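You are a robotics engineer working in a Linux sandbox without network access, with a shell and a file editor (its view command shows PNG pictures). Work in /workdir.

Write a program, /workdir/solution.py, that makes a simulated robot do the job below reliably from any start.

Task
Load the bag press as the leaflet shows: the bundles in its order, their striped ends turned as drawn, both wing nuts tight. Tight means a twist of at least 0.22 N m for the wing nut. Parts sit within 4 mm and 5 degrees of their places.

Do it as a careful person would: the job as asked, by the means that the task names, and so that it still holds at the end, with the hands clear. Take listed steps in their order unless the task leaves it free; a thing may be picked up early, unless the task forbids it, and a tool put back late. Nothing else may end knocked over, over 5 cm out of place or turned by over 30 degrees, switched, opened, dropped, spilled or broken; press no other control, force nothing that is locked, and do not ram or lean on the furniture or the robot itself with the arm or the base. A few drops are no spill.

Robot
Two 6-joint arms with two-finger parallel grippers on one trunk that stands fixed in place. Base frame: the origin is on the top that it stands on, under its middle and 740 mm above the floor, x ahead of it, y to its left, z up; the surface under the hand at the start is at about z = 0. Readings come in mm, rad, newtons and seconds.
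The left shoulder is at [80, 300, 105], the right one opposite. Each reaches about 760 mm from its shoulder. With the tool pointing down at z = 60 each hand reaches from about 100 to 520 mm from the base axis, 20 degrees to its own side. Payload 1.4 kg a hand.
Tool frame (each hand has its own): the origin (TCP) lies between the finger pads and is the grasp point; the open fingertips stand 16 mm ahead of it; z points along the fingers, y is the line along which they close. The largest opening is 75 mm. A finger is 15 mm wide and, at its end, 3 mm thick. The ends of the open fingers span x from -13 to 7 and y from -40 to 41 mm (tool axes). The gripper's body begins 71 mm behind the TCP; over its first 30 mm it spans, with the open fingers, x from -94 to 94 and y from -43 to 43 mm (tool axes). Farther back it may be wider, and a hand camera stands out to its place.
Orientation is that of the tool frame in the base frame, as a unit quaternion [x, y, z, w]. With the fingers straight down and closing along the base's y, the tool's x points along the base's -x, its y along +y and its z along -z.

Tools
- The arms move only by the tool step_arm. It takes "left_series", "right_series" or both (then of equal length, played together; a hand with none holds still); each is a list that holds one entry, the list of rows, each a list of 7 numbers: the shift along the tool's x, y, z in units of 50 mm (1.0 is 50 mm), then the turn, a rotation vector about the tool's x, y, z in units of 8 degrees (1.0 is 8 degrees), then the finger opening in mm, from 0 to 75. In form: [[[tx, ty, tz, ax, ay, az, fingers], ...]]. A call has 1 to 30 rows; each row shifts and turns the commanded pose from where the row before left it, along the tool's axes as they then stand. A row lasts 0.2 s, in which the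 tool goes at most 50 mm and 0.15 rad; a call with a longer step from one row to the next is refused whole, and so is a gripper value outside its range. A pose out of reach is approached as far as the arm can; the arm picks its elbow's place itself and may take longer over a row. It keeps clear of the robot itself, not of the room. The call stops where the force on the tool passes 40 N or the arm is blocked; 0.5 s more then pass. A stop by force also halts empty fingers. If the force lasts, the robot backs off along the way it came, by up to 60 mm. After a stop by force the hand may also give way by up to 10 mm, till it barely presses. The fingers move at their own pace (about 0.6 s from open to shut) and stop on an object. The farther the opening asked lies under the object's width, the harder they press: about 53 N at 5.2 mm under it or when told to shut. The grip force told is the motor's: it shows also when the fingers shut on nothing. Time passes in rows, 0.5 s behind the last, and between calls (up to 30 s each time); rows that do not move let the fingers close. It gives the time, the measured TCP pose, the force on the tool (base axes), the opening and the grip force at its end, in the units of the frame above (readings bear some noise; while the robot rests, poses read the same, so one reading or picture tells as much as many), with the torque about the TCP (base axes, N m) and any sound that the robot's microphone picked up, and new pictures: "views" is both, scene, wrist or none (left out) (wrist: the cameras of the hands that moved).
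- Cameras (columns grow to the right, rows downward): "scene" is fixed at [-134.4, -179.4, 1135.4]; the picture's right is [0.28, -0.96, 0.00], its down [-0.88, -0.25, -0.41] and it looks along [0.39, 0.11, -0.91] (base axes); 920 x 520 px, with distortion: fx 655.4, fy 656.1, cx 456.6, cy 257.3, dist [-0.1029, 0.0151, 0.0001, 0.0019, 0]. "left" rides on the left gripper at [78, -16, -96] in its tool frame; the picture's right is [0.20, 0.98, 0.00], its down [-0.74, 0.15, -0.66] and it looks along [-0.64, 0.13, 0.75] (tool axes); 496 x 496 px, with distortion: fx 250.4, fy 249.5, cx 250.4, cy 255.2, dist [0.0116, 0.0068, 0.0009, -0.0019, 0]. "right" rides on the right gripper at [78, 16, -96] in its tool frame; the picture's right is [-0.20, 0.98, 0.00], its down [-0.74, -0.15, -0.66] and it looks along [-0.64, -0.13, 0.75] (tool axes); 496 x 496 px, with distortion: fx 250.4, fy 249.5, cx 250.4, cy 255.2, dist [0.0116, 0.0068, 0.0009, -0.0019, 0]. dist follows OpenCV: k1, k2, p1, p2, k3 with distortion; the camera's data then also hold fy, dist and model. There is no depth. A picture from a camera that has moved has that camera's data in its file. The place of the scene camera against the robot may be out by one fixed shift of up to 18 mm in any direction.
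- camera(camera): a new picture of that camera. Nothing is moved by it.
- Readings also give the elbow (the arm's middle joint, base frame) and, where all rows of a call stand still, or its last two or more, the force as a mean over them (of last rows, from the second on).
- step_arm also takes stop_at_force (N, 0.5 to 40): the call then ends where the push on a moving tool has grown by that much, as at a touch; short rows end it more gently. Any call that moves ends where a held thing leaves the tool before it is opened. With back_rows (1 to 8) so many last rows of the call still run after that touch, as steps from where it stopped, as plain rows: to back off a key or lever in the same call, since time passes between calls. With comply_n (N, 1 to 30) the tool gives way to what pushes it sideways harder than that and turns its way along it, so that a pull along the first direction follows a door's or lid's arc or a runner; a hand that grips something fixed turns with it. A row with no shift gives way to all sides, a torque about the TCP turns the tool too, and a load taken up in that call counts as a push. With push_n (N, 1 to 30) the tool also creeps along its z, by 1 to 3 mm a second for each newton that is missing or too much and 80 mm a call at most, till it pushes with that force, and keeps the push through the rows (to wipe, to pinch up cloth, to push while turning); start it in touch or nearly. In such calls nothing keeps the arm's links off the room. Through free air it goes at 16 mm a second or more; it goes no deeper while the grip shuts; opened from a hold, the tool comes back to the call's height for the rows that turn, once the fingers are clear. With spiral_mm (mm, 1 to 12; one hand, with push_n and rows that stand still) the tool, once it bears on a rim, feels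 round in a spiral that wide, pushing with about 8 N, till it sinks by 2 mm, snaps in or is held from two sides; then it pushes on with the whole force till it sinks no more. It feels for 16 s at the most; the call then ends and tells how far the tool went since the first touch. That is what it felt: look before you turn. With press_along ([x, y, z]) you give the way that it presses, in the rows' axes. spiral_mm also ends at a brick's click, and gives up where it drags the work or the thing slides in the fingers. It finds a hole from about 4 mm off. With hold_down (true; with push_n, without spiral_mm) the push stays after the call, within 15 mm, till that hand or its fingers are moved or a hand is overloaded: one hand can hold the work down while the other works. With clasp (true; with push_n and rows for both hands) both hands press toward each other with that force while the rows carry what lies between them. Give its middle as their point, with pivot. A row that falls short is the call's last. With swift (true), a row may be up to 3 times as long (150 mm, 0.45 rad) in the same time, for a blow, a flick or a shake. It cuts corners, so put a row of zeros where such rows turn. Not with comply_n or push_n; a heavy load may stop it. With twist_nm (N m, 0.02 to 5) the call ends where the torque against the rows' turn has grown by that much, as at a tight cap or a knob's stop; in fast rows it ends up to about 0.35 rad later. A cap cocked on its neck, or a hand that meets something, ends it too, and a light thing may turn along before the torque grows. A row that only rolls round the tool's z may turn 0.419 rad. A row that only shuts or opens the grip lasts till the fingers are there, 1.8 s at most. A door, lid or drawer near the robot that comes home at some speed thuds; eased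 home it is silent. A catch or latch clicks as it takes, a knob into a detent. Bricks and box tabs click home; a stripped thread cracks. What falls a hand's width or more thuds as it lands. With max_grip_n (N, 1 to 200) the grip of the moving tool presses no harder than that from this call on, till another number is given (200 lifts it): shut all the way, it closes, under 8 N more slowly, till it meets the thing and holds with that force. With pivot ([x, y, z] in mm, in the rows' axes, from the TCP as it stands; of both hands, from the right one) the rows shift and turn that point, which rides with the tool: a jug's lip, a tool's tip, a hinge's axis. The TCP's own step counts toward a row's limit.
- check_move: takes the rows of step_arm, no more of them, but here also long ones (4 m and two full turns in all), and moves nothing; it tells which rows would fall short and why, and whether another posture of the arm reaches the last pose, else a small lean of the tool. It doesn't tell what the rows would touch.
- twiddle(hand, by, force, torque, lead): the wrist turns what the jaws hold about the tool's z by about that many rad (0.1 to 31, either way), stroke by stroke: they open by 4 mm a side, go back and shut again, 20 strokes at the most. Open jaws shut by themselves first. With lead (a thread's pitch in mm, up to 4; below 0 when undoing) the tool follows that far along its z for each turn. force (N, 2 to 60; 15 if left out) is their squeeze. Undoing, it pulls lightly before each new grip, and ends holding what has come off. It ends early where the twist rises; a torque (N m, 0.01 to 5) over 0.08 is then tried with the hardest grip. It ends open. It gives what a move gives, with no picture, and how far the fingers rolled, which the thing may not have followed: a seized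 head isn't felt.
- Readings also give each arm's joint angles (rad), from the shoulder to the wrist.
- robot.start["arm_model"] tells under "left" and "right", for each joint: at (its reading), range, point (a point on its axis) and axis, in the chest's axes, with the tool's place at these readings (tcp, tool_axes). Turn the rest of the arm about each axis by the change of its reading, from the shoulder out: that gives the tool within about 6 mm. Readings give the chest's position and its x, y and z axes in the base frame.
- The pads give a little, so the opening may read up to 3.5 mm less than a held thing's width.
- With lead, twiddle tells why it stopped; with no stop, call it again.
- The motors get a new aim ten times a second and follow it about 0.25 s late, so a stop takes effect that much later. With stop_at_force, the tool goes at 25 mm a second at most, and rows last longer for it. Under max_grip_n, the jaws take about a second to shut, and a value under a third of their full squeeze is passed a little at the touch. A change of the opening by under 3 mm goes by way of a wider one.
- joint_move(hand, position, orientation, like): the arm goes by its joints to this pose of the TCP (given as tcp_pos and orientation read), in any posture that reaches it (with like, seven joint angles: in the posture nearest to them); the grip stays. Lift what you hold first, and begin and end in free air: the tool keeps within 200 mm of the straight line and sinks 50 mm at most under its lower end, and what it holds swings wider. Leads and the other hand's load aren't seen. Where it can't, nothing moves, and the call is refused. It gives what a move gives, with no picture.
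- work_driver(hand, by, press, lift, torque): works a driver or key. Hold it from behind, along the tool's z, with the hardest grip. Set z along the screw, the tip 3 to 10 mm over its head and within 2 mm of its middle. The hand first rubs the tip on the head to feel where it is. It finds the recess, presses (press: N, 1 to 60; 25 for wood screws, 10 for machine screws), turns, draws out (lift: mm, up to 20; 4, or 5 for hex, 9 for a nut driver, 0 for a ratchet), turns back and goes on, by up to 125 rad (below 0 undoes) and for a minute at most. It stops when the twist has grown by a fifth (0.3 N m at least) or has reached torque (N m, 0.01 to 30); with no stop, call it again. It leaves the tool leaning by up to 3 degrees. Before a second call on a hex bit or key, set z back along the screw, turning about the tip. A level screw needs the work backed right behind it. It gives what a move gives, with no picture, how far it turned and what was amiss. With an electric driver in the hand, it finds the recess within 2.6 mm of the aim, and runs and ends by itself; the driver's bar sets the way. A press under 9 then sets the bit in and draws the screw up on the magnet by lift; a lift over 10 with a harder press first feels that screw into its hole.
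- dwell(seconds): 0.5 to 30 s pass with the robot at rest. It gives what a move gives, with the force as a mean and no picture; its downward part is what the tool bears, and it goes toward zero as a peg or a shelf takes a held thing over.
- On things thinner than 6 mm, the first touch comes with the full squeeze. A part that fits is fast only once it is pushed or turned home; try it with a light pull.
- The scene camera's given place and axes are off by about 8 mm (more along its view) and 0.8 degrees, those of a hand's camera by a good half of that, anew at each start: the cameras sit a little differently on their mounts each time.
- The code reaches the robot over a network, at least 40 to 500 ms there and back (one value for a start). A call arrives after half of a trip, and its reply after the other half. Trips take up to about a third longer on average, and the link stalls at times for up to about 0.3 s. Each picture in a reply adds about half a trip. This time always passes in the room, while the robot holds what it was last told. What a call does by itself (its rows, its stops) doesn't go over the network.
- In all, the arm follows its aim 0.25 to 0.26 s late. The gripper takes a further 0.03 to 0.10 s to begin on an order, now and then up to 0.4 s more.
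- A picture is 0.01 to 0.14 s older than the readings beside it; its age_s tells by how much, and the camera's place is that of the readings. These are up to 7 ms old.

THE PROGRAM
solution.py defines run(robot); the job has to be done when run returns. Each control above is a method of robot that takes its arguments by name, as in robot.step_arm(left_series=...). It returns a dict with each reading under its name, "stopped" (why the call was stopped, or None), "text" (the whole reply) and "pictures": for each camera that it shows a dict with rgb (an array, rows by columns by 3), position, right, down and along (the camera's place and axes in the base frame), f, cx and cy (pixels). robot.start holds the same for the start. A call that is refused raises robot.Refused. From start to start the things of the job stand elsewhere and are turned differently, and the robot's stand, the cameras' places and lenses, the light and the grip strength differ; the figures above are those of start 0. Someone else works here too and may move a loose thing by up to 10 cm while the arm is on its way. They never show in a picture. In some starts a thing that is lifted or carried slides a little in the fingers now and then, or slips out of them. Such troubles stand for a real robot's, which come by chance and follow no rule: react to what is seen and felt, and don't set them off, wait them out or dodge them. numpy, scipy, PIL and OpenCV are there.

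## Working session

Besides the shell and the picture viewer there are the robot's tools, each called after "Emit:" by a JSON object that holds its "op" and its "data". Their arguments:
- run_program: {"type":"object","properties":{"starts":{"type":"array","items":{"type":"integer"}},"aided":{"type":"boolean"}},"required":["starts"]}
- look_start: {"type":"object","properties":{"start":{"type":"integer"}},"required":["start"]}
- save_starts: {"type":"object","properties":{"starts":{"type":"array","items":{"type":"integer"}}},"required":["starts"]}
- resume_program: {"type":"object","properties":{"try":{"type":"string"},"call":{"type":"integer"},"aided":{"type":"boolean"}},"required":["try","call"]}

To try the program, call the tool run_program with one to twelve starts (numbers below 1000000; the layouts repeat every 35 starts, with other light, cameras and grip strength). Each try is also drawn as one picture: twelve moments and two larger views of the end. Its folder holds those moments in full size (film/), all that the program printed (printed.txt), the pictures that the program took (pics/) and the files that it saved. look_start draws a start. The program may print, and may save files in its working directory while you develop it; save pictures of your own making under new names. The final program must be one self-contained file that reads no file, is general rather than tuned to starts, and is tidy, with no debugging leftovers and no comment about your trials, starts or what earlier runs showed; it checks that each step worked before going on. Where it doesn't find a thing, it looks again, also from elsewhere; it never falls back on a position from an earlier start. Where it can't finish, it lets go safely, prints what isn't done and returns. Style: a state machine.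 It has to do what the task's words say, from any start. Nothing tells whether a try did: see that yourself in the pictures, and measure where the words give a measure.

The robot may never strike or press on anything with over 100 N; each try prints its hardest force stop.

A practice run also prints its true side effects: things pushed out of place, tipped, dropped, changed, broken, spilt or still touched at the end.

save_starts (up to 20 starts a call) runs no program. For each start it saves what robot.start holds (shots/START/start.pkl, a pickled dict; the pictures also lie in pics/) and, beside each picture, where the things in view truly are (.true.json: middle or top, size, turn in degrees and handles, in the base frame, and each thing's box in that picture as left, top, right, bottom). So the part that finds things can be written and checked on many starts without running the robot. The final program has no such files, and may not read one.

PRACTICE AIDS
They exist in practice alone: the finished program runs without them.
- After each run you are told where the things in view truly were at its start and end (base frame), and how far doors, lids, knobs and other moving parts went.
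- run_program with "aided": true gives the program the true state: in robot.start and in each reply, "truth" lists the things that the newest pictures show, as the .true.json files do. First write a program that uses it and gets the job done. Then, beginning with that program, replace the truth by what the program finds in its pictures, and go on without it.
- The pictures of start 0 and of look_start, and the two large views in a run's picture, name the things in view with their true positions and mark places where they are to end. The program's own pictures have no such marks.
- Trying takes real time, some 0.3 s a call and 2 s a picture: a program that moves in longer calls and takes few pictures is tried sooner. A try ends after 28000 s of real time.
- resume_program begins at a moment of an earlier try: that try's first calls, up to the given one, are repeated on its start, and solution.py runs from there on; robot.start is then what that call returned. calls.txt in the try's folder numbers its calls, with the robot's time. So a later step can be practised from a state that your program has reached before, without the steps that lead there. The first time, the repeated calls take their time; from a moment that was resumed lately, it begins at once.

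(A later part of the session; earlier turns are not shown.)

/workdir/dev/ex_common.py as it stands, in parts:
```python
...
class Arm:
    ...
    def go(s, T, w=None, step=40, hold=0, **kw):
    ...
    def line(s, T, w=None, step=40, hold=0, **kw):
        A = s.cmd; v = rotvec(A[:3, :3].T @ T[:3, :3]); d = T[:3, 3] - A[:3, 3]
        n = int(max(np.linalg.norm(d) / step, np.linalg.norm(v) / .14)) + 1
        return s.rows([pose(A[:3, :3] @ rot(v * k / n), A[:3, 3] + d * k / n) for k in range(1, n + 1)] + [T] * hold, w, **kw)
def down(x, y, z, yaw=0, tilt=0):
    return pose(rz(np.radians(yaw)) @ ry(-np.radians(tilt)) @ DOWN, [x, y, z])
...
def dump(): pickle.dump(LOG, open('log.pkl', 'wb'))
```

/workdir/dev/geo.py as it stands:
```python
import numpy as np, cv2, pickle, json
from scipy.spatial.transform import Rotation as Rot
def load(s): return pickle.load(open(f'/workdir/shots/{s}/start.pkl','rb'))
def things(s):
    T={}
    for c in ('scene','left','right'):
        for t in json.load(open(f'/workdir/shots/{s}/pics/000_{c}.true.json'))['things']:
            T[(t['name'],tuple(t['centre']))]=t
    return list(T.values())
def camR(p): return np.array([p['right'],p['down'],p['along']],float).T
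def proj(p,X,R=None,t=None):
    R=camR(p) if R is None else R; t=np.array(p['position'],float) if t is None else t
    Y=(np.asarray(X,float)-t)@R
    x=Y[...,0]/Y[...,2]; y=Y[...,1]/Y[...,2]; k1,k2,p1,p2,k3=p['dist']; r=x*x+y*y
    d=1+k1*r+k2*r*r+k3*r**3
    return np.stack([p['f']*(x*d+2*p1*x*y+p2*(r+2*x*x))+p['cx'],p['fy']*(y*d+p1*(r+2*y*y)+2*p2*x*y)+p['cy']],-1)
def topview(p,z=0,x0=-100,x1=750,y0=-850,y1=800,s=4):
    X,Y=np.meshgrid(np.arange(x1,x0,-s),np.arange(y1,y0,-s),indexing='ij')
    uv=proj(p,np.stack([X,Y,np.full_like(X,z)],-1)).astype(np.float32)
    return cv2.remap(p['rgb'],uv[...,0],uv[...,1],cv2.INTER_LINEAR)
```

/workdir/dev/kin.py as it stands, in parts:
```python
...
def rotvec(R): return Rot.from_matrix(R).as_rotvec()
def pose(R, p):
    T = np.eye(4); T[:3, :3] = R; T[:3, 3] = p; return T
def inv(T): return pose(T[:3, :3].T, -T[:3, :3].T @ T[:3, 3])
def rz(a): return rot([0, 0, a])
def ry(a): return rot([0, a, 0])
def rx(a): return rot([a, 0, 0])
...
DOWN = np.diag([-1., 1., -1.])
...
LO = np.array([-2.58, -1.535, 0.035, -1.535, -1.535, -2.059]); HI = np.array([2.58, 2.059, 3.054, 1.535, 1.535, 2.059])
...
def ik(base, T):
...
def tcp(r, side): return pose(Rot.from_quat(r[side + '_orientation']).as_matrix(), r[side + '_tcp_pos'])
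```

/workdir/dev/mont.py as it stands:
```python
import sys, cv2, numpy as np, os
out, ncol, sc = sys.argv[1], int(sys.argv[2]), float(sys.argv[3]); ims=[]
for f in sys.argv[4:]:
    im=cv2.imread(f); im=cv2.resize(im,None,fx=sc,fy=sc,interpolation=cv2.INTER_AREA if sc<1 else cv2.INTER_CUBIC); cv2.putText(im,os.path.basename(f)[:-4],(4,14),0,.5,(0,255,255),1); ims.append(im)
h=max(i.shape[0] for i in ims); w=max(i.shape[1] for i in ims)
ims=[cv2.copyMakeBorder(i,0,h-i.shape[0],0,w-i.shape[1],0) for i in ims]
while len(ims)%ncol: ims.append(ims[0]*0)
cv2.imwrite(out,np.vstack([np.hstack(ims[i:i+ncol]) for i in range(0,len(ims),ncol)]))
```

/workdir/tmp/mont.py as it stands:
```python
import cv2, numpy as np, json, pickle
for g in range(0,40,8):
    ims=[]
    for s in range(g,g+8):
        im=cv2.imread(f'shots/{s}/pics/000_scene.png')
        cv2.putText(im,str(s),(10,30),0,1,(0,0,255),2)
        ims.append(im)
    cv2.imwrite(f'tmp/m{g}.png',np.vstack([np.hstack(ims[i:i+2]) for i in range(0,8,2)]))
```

View /workdir/tmp/a.png

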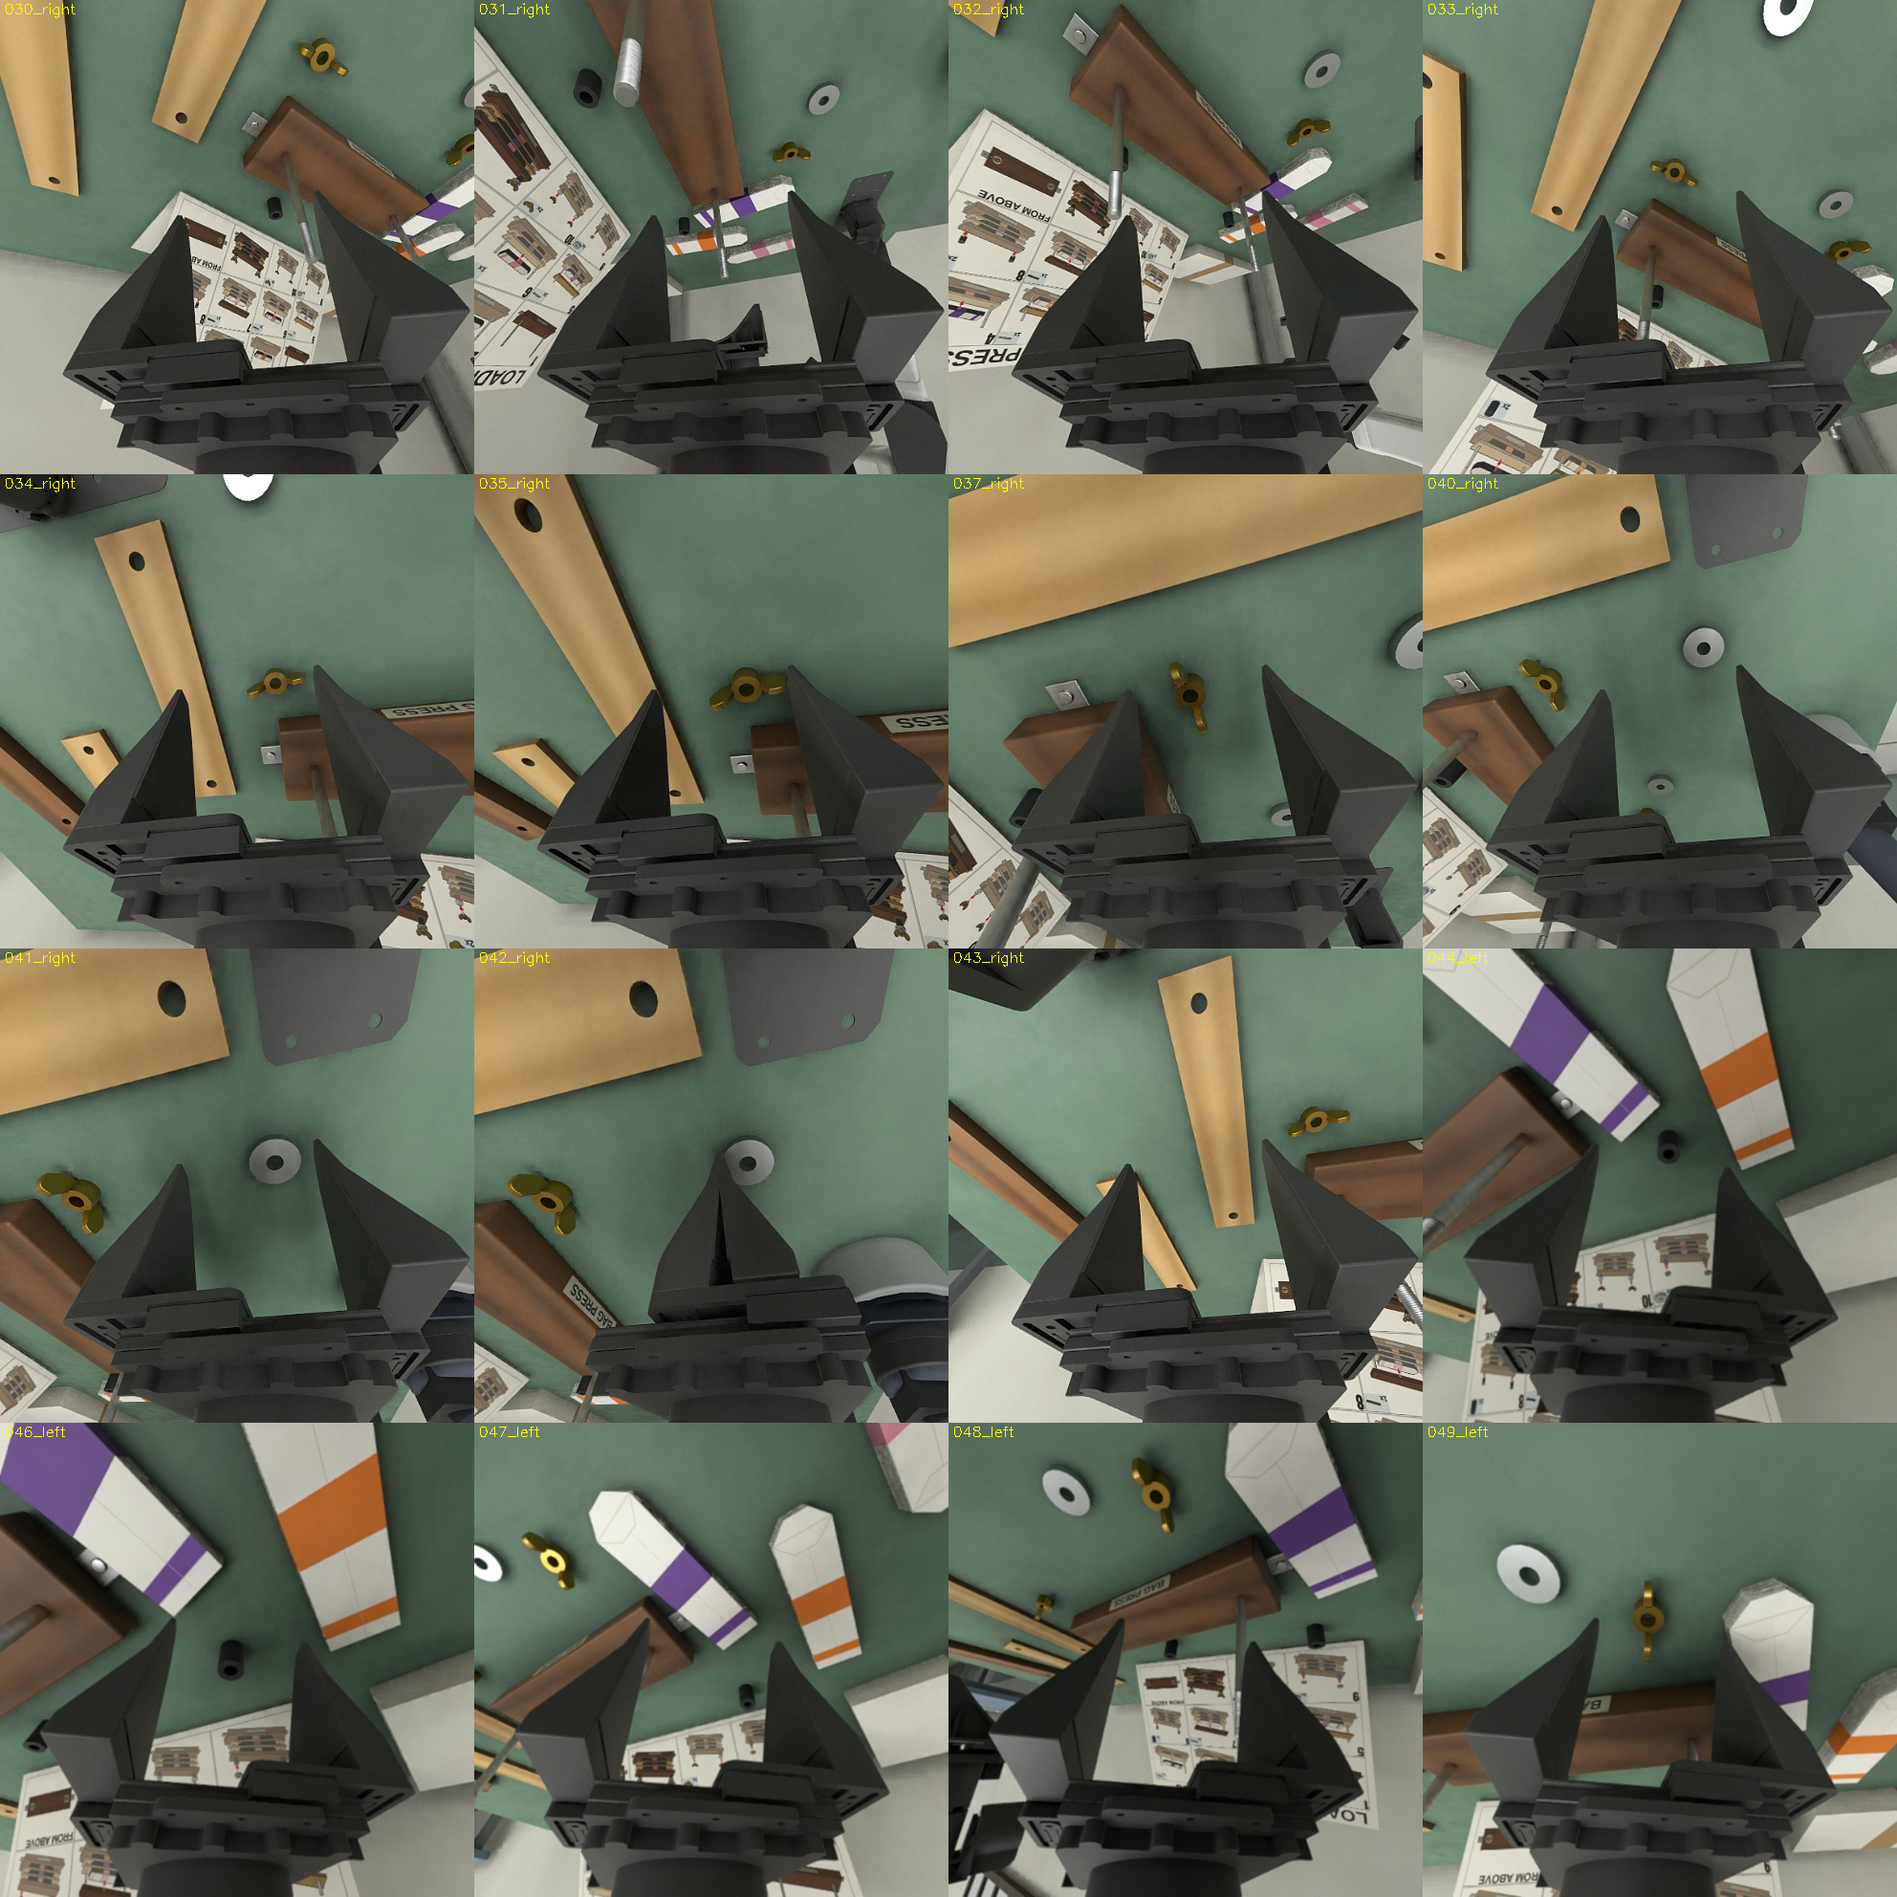

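```bash
cd /workdir; cat > dev/crop.py <<'E'
import sys, cv2, numpy as np
# out ncol size  file:cx:cy:half ...
out,ncol,S=sys.argv[1],int(sys.argv[2]),int(sys.argv[3]); ims=[]
for a in sys.argv[4:]:
    f,cx,cy,h=a.split(':'); cx,cy,h=int(cx),int(cy),int(h); im=cv2.imread(f); k=S/(2*h)
    M=np.array([[k,0,-k*(cx-h)],[0,k,-k*(cy-h)]]); c=cv2.warpAffine(im,M,(S,S),flags=cv2.INTER_CUBIC)
    c=(255*(c/255.)**0.75).astype(np.uint8)
    st=10 if h<=60 else 20 if h<=120 else 50
    for u in range((cx-h)//st*st+st,cx+h,st): x=int(k*(u-cx+h)); cv2.line(c,(x,0),(x,6),(0,255,255)); cv2.putText(c,str(u),(x-10,18),0,.35,(0,255,255))
    for v in range((cy-h)//st*st+st,cy+h,st): y=int(k*(v-cy+h)); cv2.line(c,(0,y),(6,y),(0,255,255)); cv2.putText(c,str(v),(8,y+4),0,.35,(0,255,255))
    ims.append(c)
while len(ims)%ncol: ims.append(ims[0]*0)
cv2.imwrite(out,np.vstack([np.hstack(ims[i:i+ncol]) for i in range(0,len(ims),ncol)]))
E
P=runs/004_start0/pics; python3 dev/crop.py tmp/a.png 3 520 $P/031_right.png:150:80:50 $P/032_right.png:175:70:70 $P/041_right.png:75:262:45 $P/035_right.png:285:225:50 $P/049_left.png:236:205:50 $P/046_left.png:238:245:40
```

```text
(no output)
```

View /workdir/tmp/a.png

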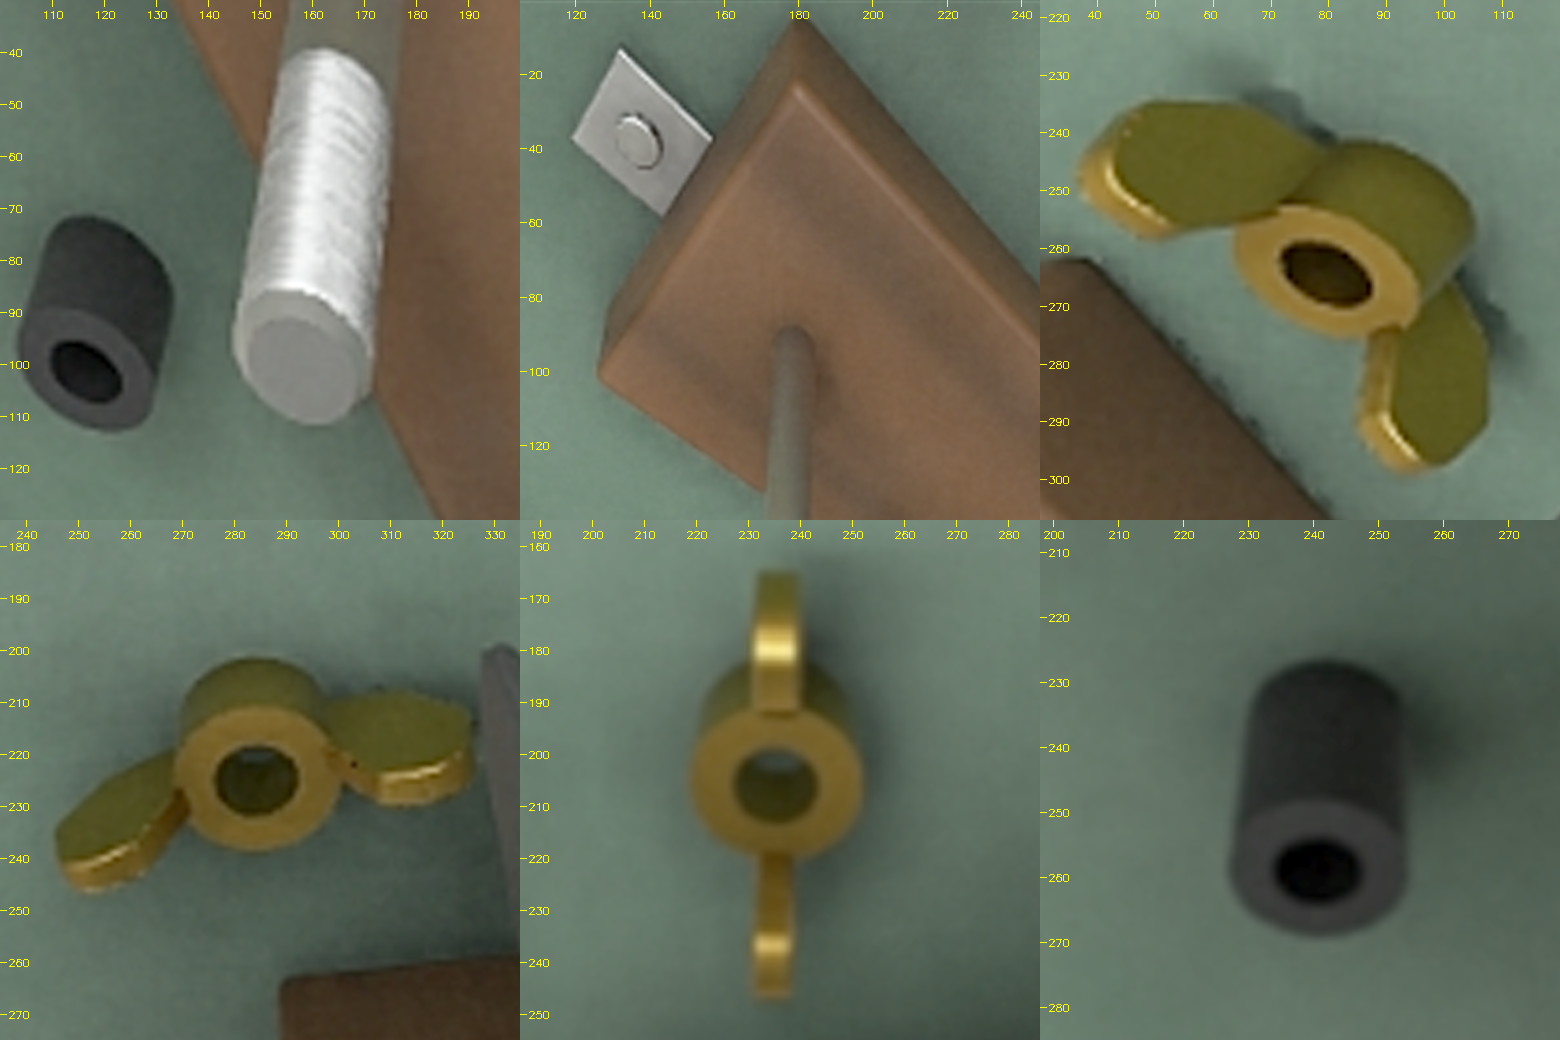

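```bash
cd /workdir; python3 - <<'E'
import pickle
L=pickle.load(open('runs/004_start0/log.pkl','rb'))
for side,c,r in L[-12:-10]:
    print(side,list(r['pictures']),[k for k in r if k not in('pictures',) and not k.startswith(('left','right'))]); print(r['truth'])
E
```

```text
right ['right'] ['stopped', 'text', 't', 'chest position', 'chest axes', 'truth']
[{'name': 'orange bundle', 'centre': [385.0, 299.0, 10.0], 'size': [180.0, 52.0, 20.0], 'yaw': -3.0, 'tilt': 0, 'foot_top_z': [0.0, 20.0]}, {'name': 'press board', 'centre': [247.0, -235.0, 5.0], 'size': [270.0, 54.0, 9.0], 'yaw': -179.0, 'tilt': 0, 'foot_top_z': [0.0, 9.0]}, {'name': 'purple bundle', 'centre': [289.0, 188.0, 10.0], 'size': [180.0, 52.0, 20.0], 'yaw': 12.0, 'tilt': 0, 'foot_top_z': [0.0, 20.0]}, {'name': 'press board', 'centre': [413.0, -356.0, 5.0], 'size': [270.0, 54.0, 9.0], 'yaw': 6.0, 'tilt': 0, 'foot_top_z': [0.0, 9.0]}, {'name': 'pink bundle', 'centre': [268.0, 394.0, 10.0], 'size': [180.0, 52.0, 20.0], 'yaw': -168.0, 'tilt': 0, 'foot_top_z': [0.0, 20.0]}, {'name': 'top beam', 'centre': [298.0, -488.0, 9.0], 'size': [280.0, 54.0, 18.0], 'yaw': -162.0, 'tilt': 0, 'foot_top_z': [0.0, 18.0]}, {'name': 'spacer sleeve', 'centre': [412.0, 217.0, 15.0], 'size': [22.0, 22.0, 30.0], 'yaw': -18.0, 'tilt': 0, 'foot_top_z': [0.0, 30.0]}, {'name': 'thick washer', 'centre': [97.0, -145.0, 4.0], 'size': [34.0, 34.0, 8.0], 'yaw': -83.0, 'tilt': 0, 'foot_top_z': [0.0, 8.0]}, {'name': 'thick washer', 'centre': [175.0, 31.0, 4.0], 'size': [34.0, 34.0, 8.0], 'yaw': 167.0, 'tilt': 0, 'foot_top_z': [0.0, 8.0]}, {'name': 'wing nut', 'centre': [211.0, 96.0, 13.0], 'size': [54.0, 21.0, 26.0], 'yaw': -10.0, 'tilt': 0, 'foot_top_z': [0.0, 26.0]}, {'name': 'wing nut', 'centre': [243.0, -143.0, 13.0], 'size': [54.0, 21.0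, 26.0], 'yaw': 100.0, 'tilt': 0, 'foot_top_z': [0.0, 26.0]}, {'name': 'blotting paper ream', 'centre': [650.0, 440.0, 15.0], 'size': [300.0, 200.0, 30.0], 'yaw': -88.0, 'tilt': 0, 'foot_top_z': [0.0, 30.0]}, {'name': 'leaflet', 'centre': [595.0, -1.0, 133.0], 'size': [420.0, 193.0, 265.0], 'yaw': -99.0, 'tilt': 0, 'foot_top_z': [0.0, 265.0]}]
right ['right'] ['stopped', 'text', 't', 'chest position', 'chest axes', 'truth']
[{'name': 'orange bundle', 'centre': [385.0, 299.0, 10.0], 'size': [180.0, 52.0, 20.0], 'yaw': -3.0, 'tilt': 0, 'foot_top_z': [0.0, 20.0]}, {'name': 'press board', 'centre': [247.0, -235.0, 5.0], 'size': [270.0, 54.0, 9.0], 'yaw': -179.0, 'tilt': 0, 'foot_top_z': [0.0, 9.0]}, {'name': 'purple bundle', 'centre': [289.0, 188.0, 10.0], 'size': [180.0, 52.0, 20.0], 'yaw': 12.0, 'tilt': 0, 'foot_top_z': [0.0, 20.0]}, {'name': 'press board', 'centre': [413.0, -356.0, 5.0], 'size': [270.0, 54.0, 9.0], 'yaw': 6.0, 'tilt': 0, 'foot_top_z': [0.0, 9.0]}, {'name': 'pink bundle', 'centre': [268.0, 394.0, 10.0], 'size': [180.0, 52.0, 20.0], 'yaw': -168.0, 'tilt': 0, 'foot_top_z': [0.0, 20.0]}, {'name': 'top beam', 'centre': [298.0, -488.0, 9.0], 'size': [280.0, 54.0, 18.0], 'yaw': -162.0, 'tilt': 0, 'foot_top_z': [0.0, 18.0]}, {'name': 'spacer sleeve', 'centre': [421.0, -54.0, 15.0], 'size': [22.0, 22.0, 30.0], 'yaw': 66.0, 'tilt': 0, 'foot_top_z': [0.0, 30.0]}, {'name': 'spacer sleeve', 'centre': [412.0, 217.0, 15.0], 'size': [22.0, 22.0, 30.0], 'yaw': -18.0, 'tilt': 0, 'foot_top_z': [0.0, 30.0]}, {'name': 'thick washer', 'centre': [97.0, -145.0, 4.0], 'size': [34.0, 34.0, 8.0], 'yaw': -83.0, 'tilt': 0, 'foot_top_z': [0.0, 8.0]}, {'name': 'thick washer', 'centre': [175.0, 31.0, 4.0], 'size': [34.0, 34.0, 8.0], 'yaw': 167.0, 'tilt': 0, 'foot_top_z': [0.0, 8.0]}, {'name':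 'wing nut', 'centre': [211.0, 96.0, 13.0], 'size': [54.0, 21.0, 26.0], 'yaw': -10.0, 'tilt': 0, 'foot_top_z': [0.0, 26.0]}, {'name': 'wing nut', 'centre': [243.0, -143.0, 13.0], 'size': [54.0, 21.0, 26.0], 'yaw': 100.0, 'tilt': 0, 'foot_top_z': [0.0, 26.0]}, {'name': 'blotting paper ream', 'centre': [650.0, 440.0, 15.0], 'size': [300.0, 200.0, 30.0], 'yaw': -88.0, 'tilt': 0, 'foot_top_z': [0.0, 30.0]}, {'name': 'leaflet', 'centre': [595.0, -1.0, 133.0], 'size': [420.0, 193.0, 265.0], 'yaw': -99.0, 'tilt': 0, 'foot_top_z': [0.0, 265.0]}]
```

```bash
cd /workdir; python3 dev/mont.py tmp/a.png 8 0.47 $(for s in 2 3 5 6 7 9 13 16 18 20 24 25 26 33 36 39; do echo shots/$s/pics/000_left.png shots/$s/pics/000_right.png; done); python3 - <<'E'
import sys; sys.path.insert(0,'dev')
from geo import *
for s in range(0,40,2):
    d=load(s); o=[]
    for c in ('left','right','scene'):
        im=d['pictures'][c]['rgb'].astype(float); g=(im[...,1]>im[...,0]*1.06)&(im[...,1]>im[...,2]*1.03)&(im[...,1]>40)
        t=np.median(im[g],0); 
        n=(im-cv2.GaussianBlur(im,(0,0),1.5))[g]
        o.append((t.astype(int).tolist(), np.median(im[465:490,230:300].reshape(-1,3),0).astype(int).tolist() if c!='scene' else '', round(float(np.median(abs(n))*1.48),1)))
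    print(s,*o)
E
```

```text
0 ([64, 80, 67], [29, 30, 27], 0.8) ([95, 118, 101], [46, 46, 45], 1.2) ([94, 116, 101], '', 1.0)
2 ([76, 87, 67], [25, 23, 20], 0.9) ([133, 156, 123], [51, 50, 42], 0.9) ([110, 124, 95], '', 1.5)
4 ([92, 105, 83], [39, 35, 31], 0.7) ([104, 123, 101], [41, 39, 37], 1.3) ([91, 106, 86], '', 0.9)
6 ([113, 134, 111], [40, 38, 36], 1.1) ([86, 104, 87], [49, 49, 46], 1.4) ([77, 93, 76], '', 1.6)
8 ([105, 126, 105], [42, 41, 38], 1.6) ([105, 129, 108], [57, 58, 54], 0.8) ([90, 110, 93], '', 1.3)
10 ([71, 84, 70], [26, 25, 24], 1.0) ([88, 104, 87], [34, 33, 32], 0.9) ([84, 103, 89], '', 2.4)
12 ([94, 107, 82], [41, 38, 32], 0.7) ([107, 126, 98], [49, 47, 41], 1.6) ([104, 122, 96], '', 0.8)
14 ([122, 143, 111], [55, 55, 47], 0.9) ([105, 132, 110], [44, 45, 43], 0.9) ([82, 98, 80], '', 1.0)
16 ([99, 119, 103], [51, 50, 49], 0.8) ([124, 154, 139], [45, 47, 47], 0.9) ([74, 89, 78], '', 1.6)
18 ([107, 124, 108], [42, 44, 42], 1.5) ([108, 133, 110], [45, 46, 44], 1.0) ([95, 114, 93], '', 1.5)
20 ([96, 117, 99], [42, 41, 39], 1.5) ([117, 145, 128], [55, 55, 55], 2.3) ([88, 105, 89], '', 2.5)
22 ([91, 116, 104], [42, 43, 44], 1.1) ([115, 144, 127], [58, 59, 58], 0.9) ([108, 130, 114], '', 2.2)
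24 ([91, 105, 90], [32, 31, 29], 0.8) ([100, 118, 97], [32, 30, 28], 1.9) ([90, 108, 94], '', 1.0)
26 ([129, 154, 128], [60, 58, 54], 2.3) ([109, 131, 109], [55, 53, 50], 1.8) ([72, 88, 75], '', 2.3)
28 ([105, 122, 96], [36, 34, 30], 0.8) ([128, 147, 116], [46, 43, 38], 1.0) ([100, 117, 94], '', 1.0)
30 ([86, 111, 96], [37, 40, 39], 0.9) ([122, 150, 124], [48, 49, 45], 0.8) ([95, 118, 100], '', 2.0)
32 ([78, 98, 84], [38, 39, 38], 1.6) ([94, 117, 99], [42, 43, 41], 0.9) ([66, 82, 71], '', 1.2)
34 ([57, 70, 58], [24, 23, 22], 0.8) ([93, 116, 99], [45, 46, 44], 1.3) ([76, 93, 78], '', 1.1)
36 ([96, 122, 110], [33, 35, 34], 1.1) ([95, 116, 106], [36, 38, 39], 0.8) ([97, 114, 104], '', 1.4)
38 ([93, 114, 97], [28, 29, 28], 0.8) ([141, 169, 144], [46, 46, 44], 1.9) ([103, 123, 105], '', 1.0)
```

View /workdir/tmp/a.png

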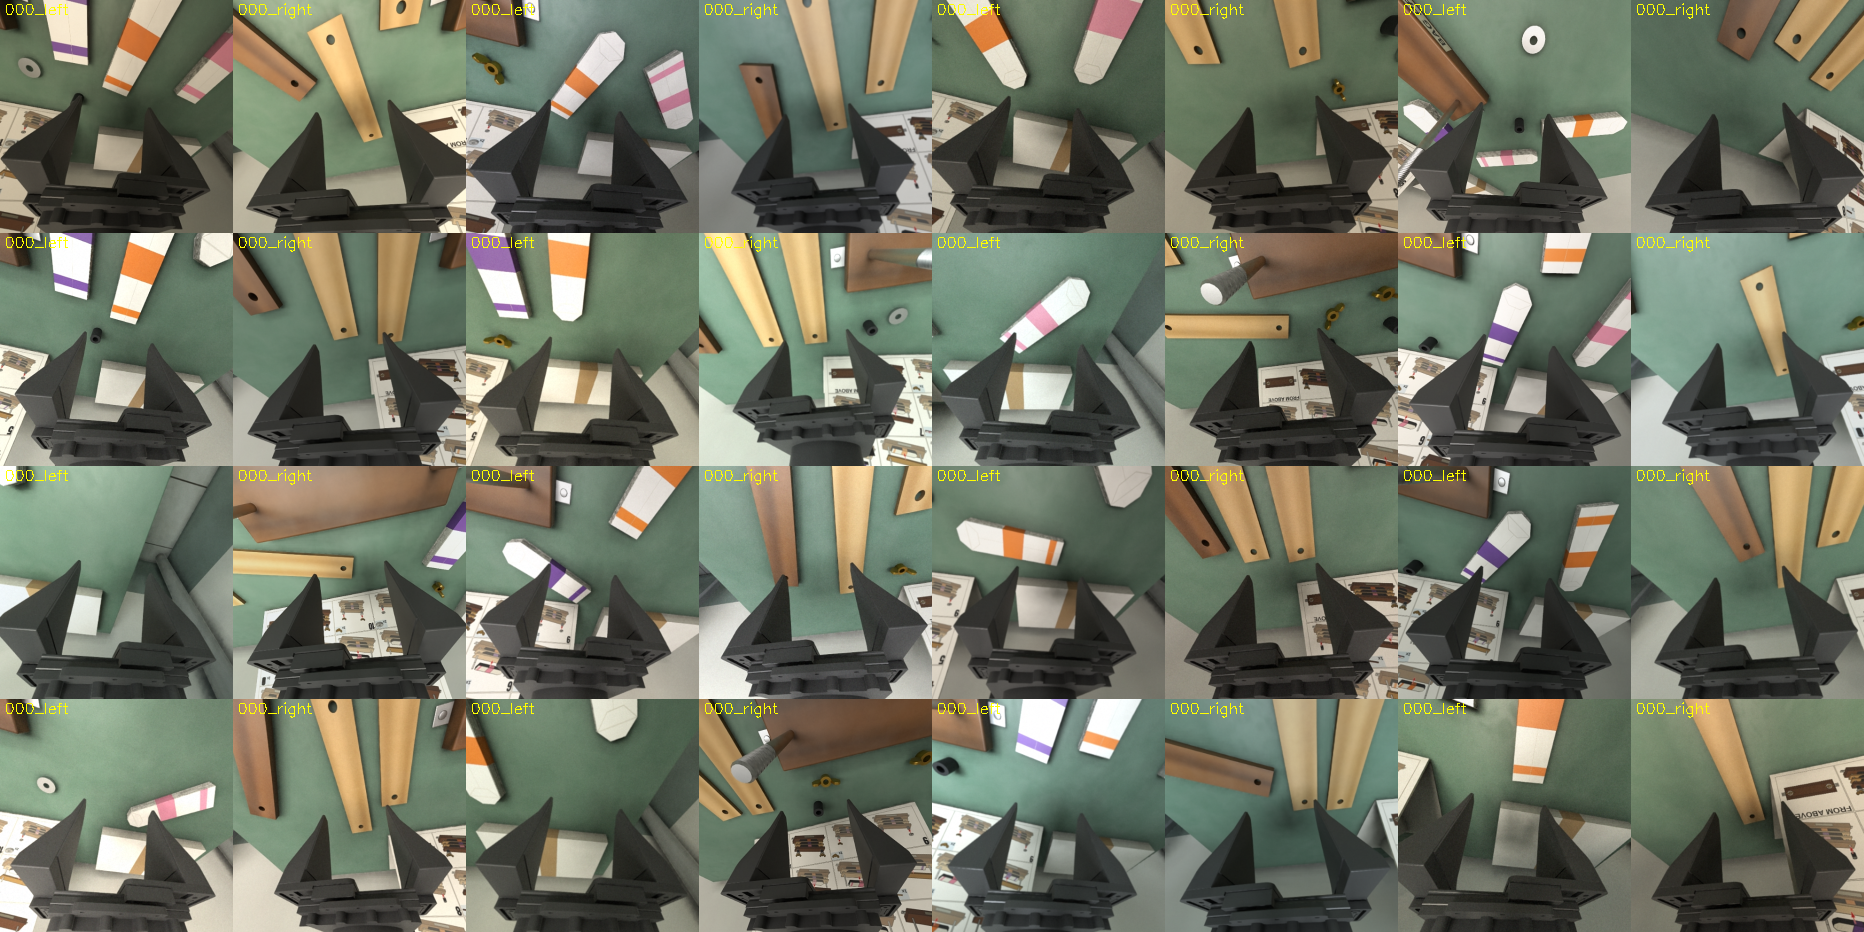

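```bash
cd /workdir; python3 - <<'E'
import sys; sys.path.insert(0,'dev')
from geo import *; from kin import *
np.set_printoptions(precision=1,suppress=True)
for s in range(0,40,4):
    d=load(s); o=[]
    for c in ('left','right'):
        p=d['pictures'][c]; M=inv(tcp(d,c))@pose(camR(p),p['position']); o+=[M[:3,3],np.degrees(rotvec(M[:3,:3])),p['cx'],p['cy'],p['f']]
    print(s,*o)
E
cat > dev/ex2.py <<'E'
def look(A, target, z, yaw, tilt, side=0):
    # TCP at height z such that target appears 22 deg from the tool axis
    R = rz(np.radians(yaw)) @ ry(-np.radians(tilt)) @ rx(np.radians(side)) @ DOWN
    d = R @ [-np.sin(.3), 0, np.cos(.3)]; c = R @ [78, 0, -96]
    k = (target[2] - z - c[2]) / d[2]
    return pose(R, np.array(target) - k * d - c)
def run(robot):
    L, R = Arm(robot, 'left'), Arm(robot, 'right')
    rng = np.random.default_rng(1)
    up = lambda A: A.line(down(380, A.base[1], 230, 0, 25))
    up(L); up(R)
    L.go(down(150, 520, 200, 60, 15)); R.go(down(150, -520, 200, -60, 15), views='scene')
    for A, sg in ((L, 1), (R, -1)):
        n = 0
        while n < 22:
            tg = [rng.uniform(200, 350), sg * rng.uniform(-50, 350), 0]
            T = look(A, tg, rng.uniform(205, 260), np.degrees(np.arctan2(tg[1] - A.base[1], tg[0] - 60)) + rng.uniform(-100, 100), rng.uniform(-15, 30), rng.uniform(-25, 25))
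            q = ik(A.base, T)
            if q is None or (q < LO + .05).any() or (q > HI - .05).any() or T[0, 3] > 400 or T[0, 3] < 170: continue
            A.go(T, hold=1, views='wrist'); n += 1
        A.go(down(150, sg * 520, 200, sg * 60, 15))
    dump()
E
cat dev/kin.py dev/ex_common.py dev/ex2.py > solution.py
```

```text
0 [ 78.4 -16.4 -96.1] [-34.2 -27.8  74.7] 250.4 255.2 250.4 [ 78.7  15.  -95. ] [-29.3 -36.2  96.8] 250.4 255.2 250.4
4 [ 78.  -16.6 -96.5] [-34.3 -27.9  74.8] 250.4 255.2 250.4 [ 77.5  15.5 -95.7] [-29.4 -36.3  96.7] 250.4 255.2 250.4
8 [ 78.  -16.7 -96.5] [-34.4 -27.9  74.7] 250.4 255.2 250.4 [ 77.8  15.5 -95.5] [-29.5 -36.3  96.7] 250.4 255.2 250.4
12 [ 78.1 -16.4 -96. ] [-34.4 -27.8  74.8] 250.4 255.2 250.4 [ 78.4  17.9 -95.6] [-29.5 -36.2  96.8] 250.4 255.2 250.4
16 [ 78.  -16.1 -96.5] [-34.4 -27.9  74.7] 250.4 255.2 250.4 [ 78.2  17.1 -95.7] [-29.6 -36.1  96.7] 250.4 255.2 250.4
20 [ 78.5 -16.3 -96.2] [-34.4 -27.9  74.8] 250.4 255.2 250.4 [ 78.9  15.5 -95.6] [-29.4 -36.3  96.8] 250.4 255.2 250.4
24 [ 78.5 -16.8 -96.3] [-34.4 -27.8  74.6] 250.4 255.2 250.4 [ 78.3  15.4 -95.7] [-29.5 -36.1  96.7] 250.4 255.2 250.4
28 [ 78.1 -16.4 -96.4] [-34.4 -27.8  74.8] 250.4 255.2 250.4 [ 77.   16.2 -95.6] [-29.4 -36.2  96.8] 250.4 255.2 250.4
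32 [ 78.4 -16.2 -96.1] [-34.2 -27.9  74.9] 250.4 255.2 250.4 [ 79.4  16.1 -95.9] [-29.5 -36.1  96.9] 250.4 255.2 250.4
36 [ 78.2 -16.  -96.4] [-34.3 -28.   74.8] 250.4 255.2 250.4 [ 79.1  15.6 -95.5] [-29.5 -36.2  96.7] 250.4 255.2 250.4
```

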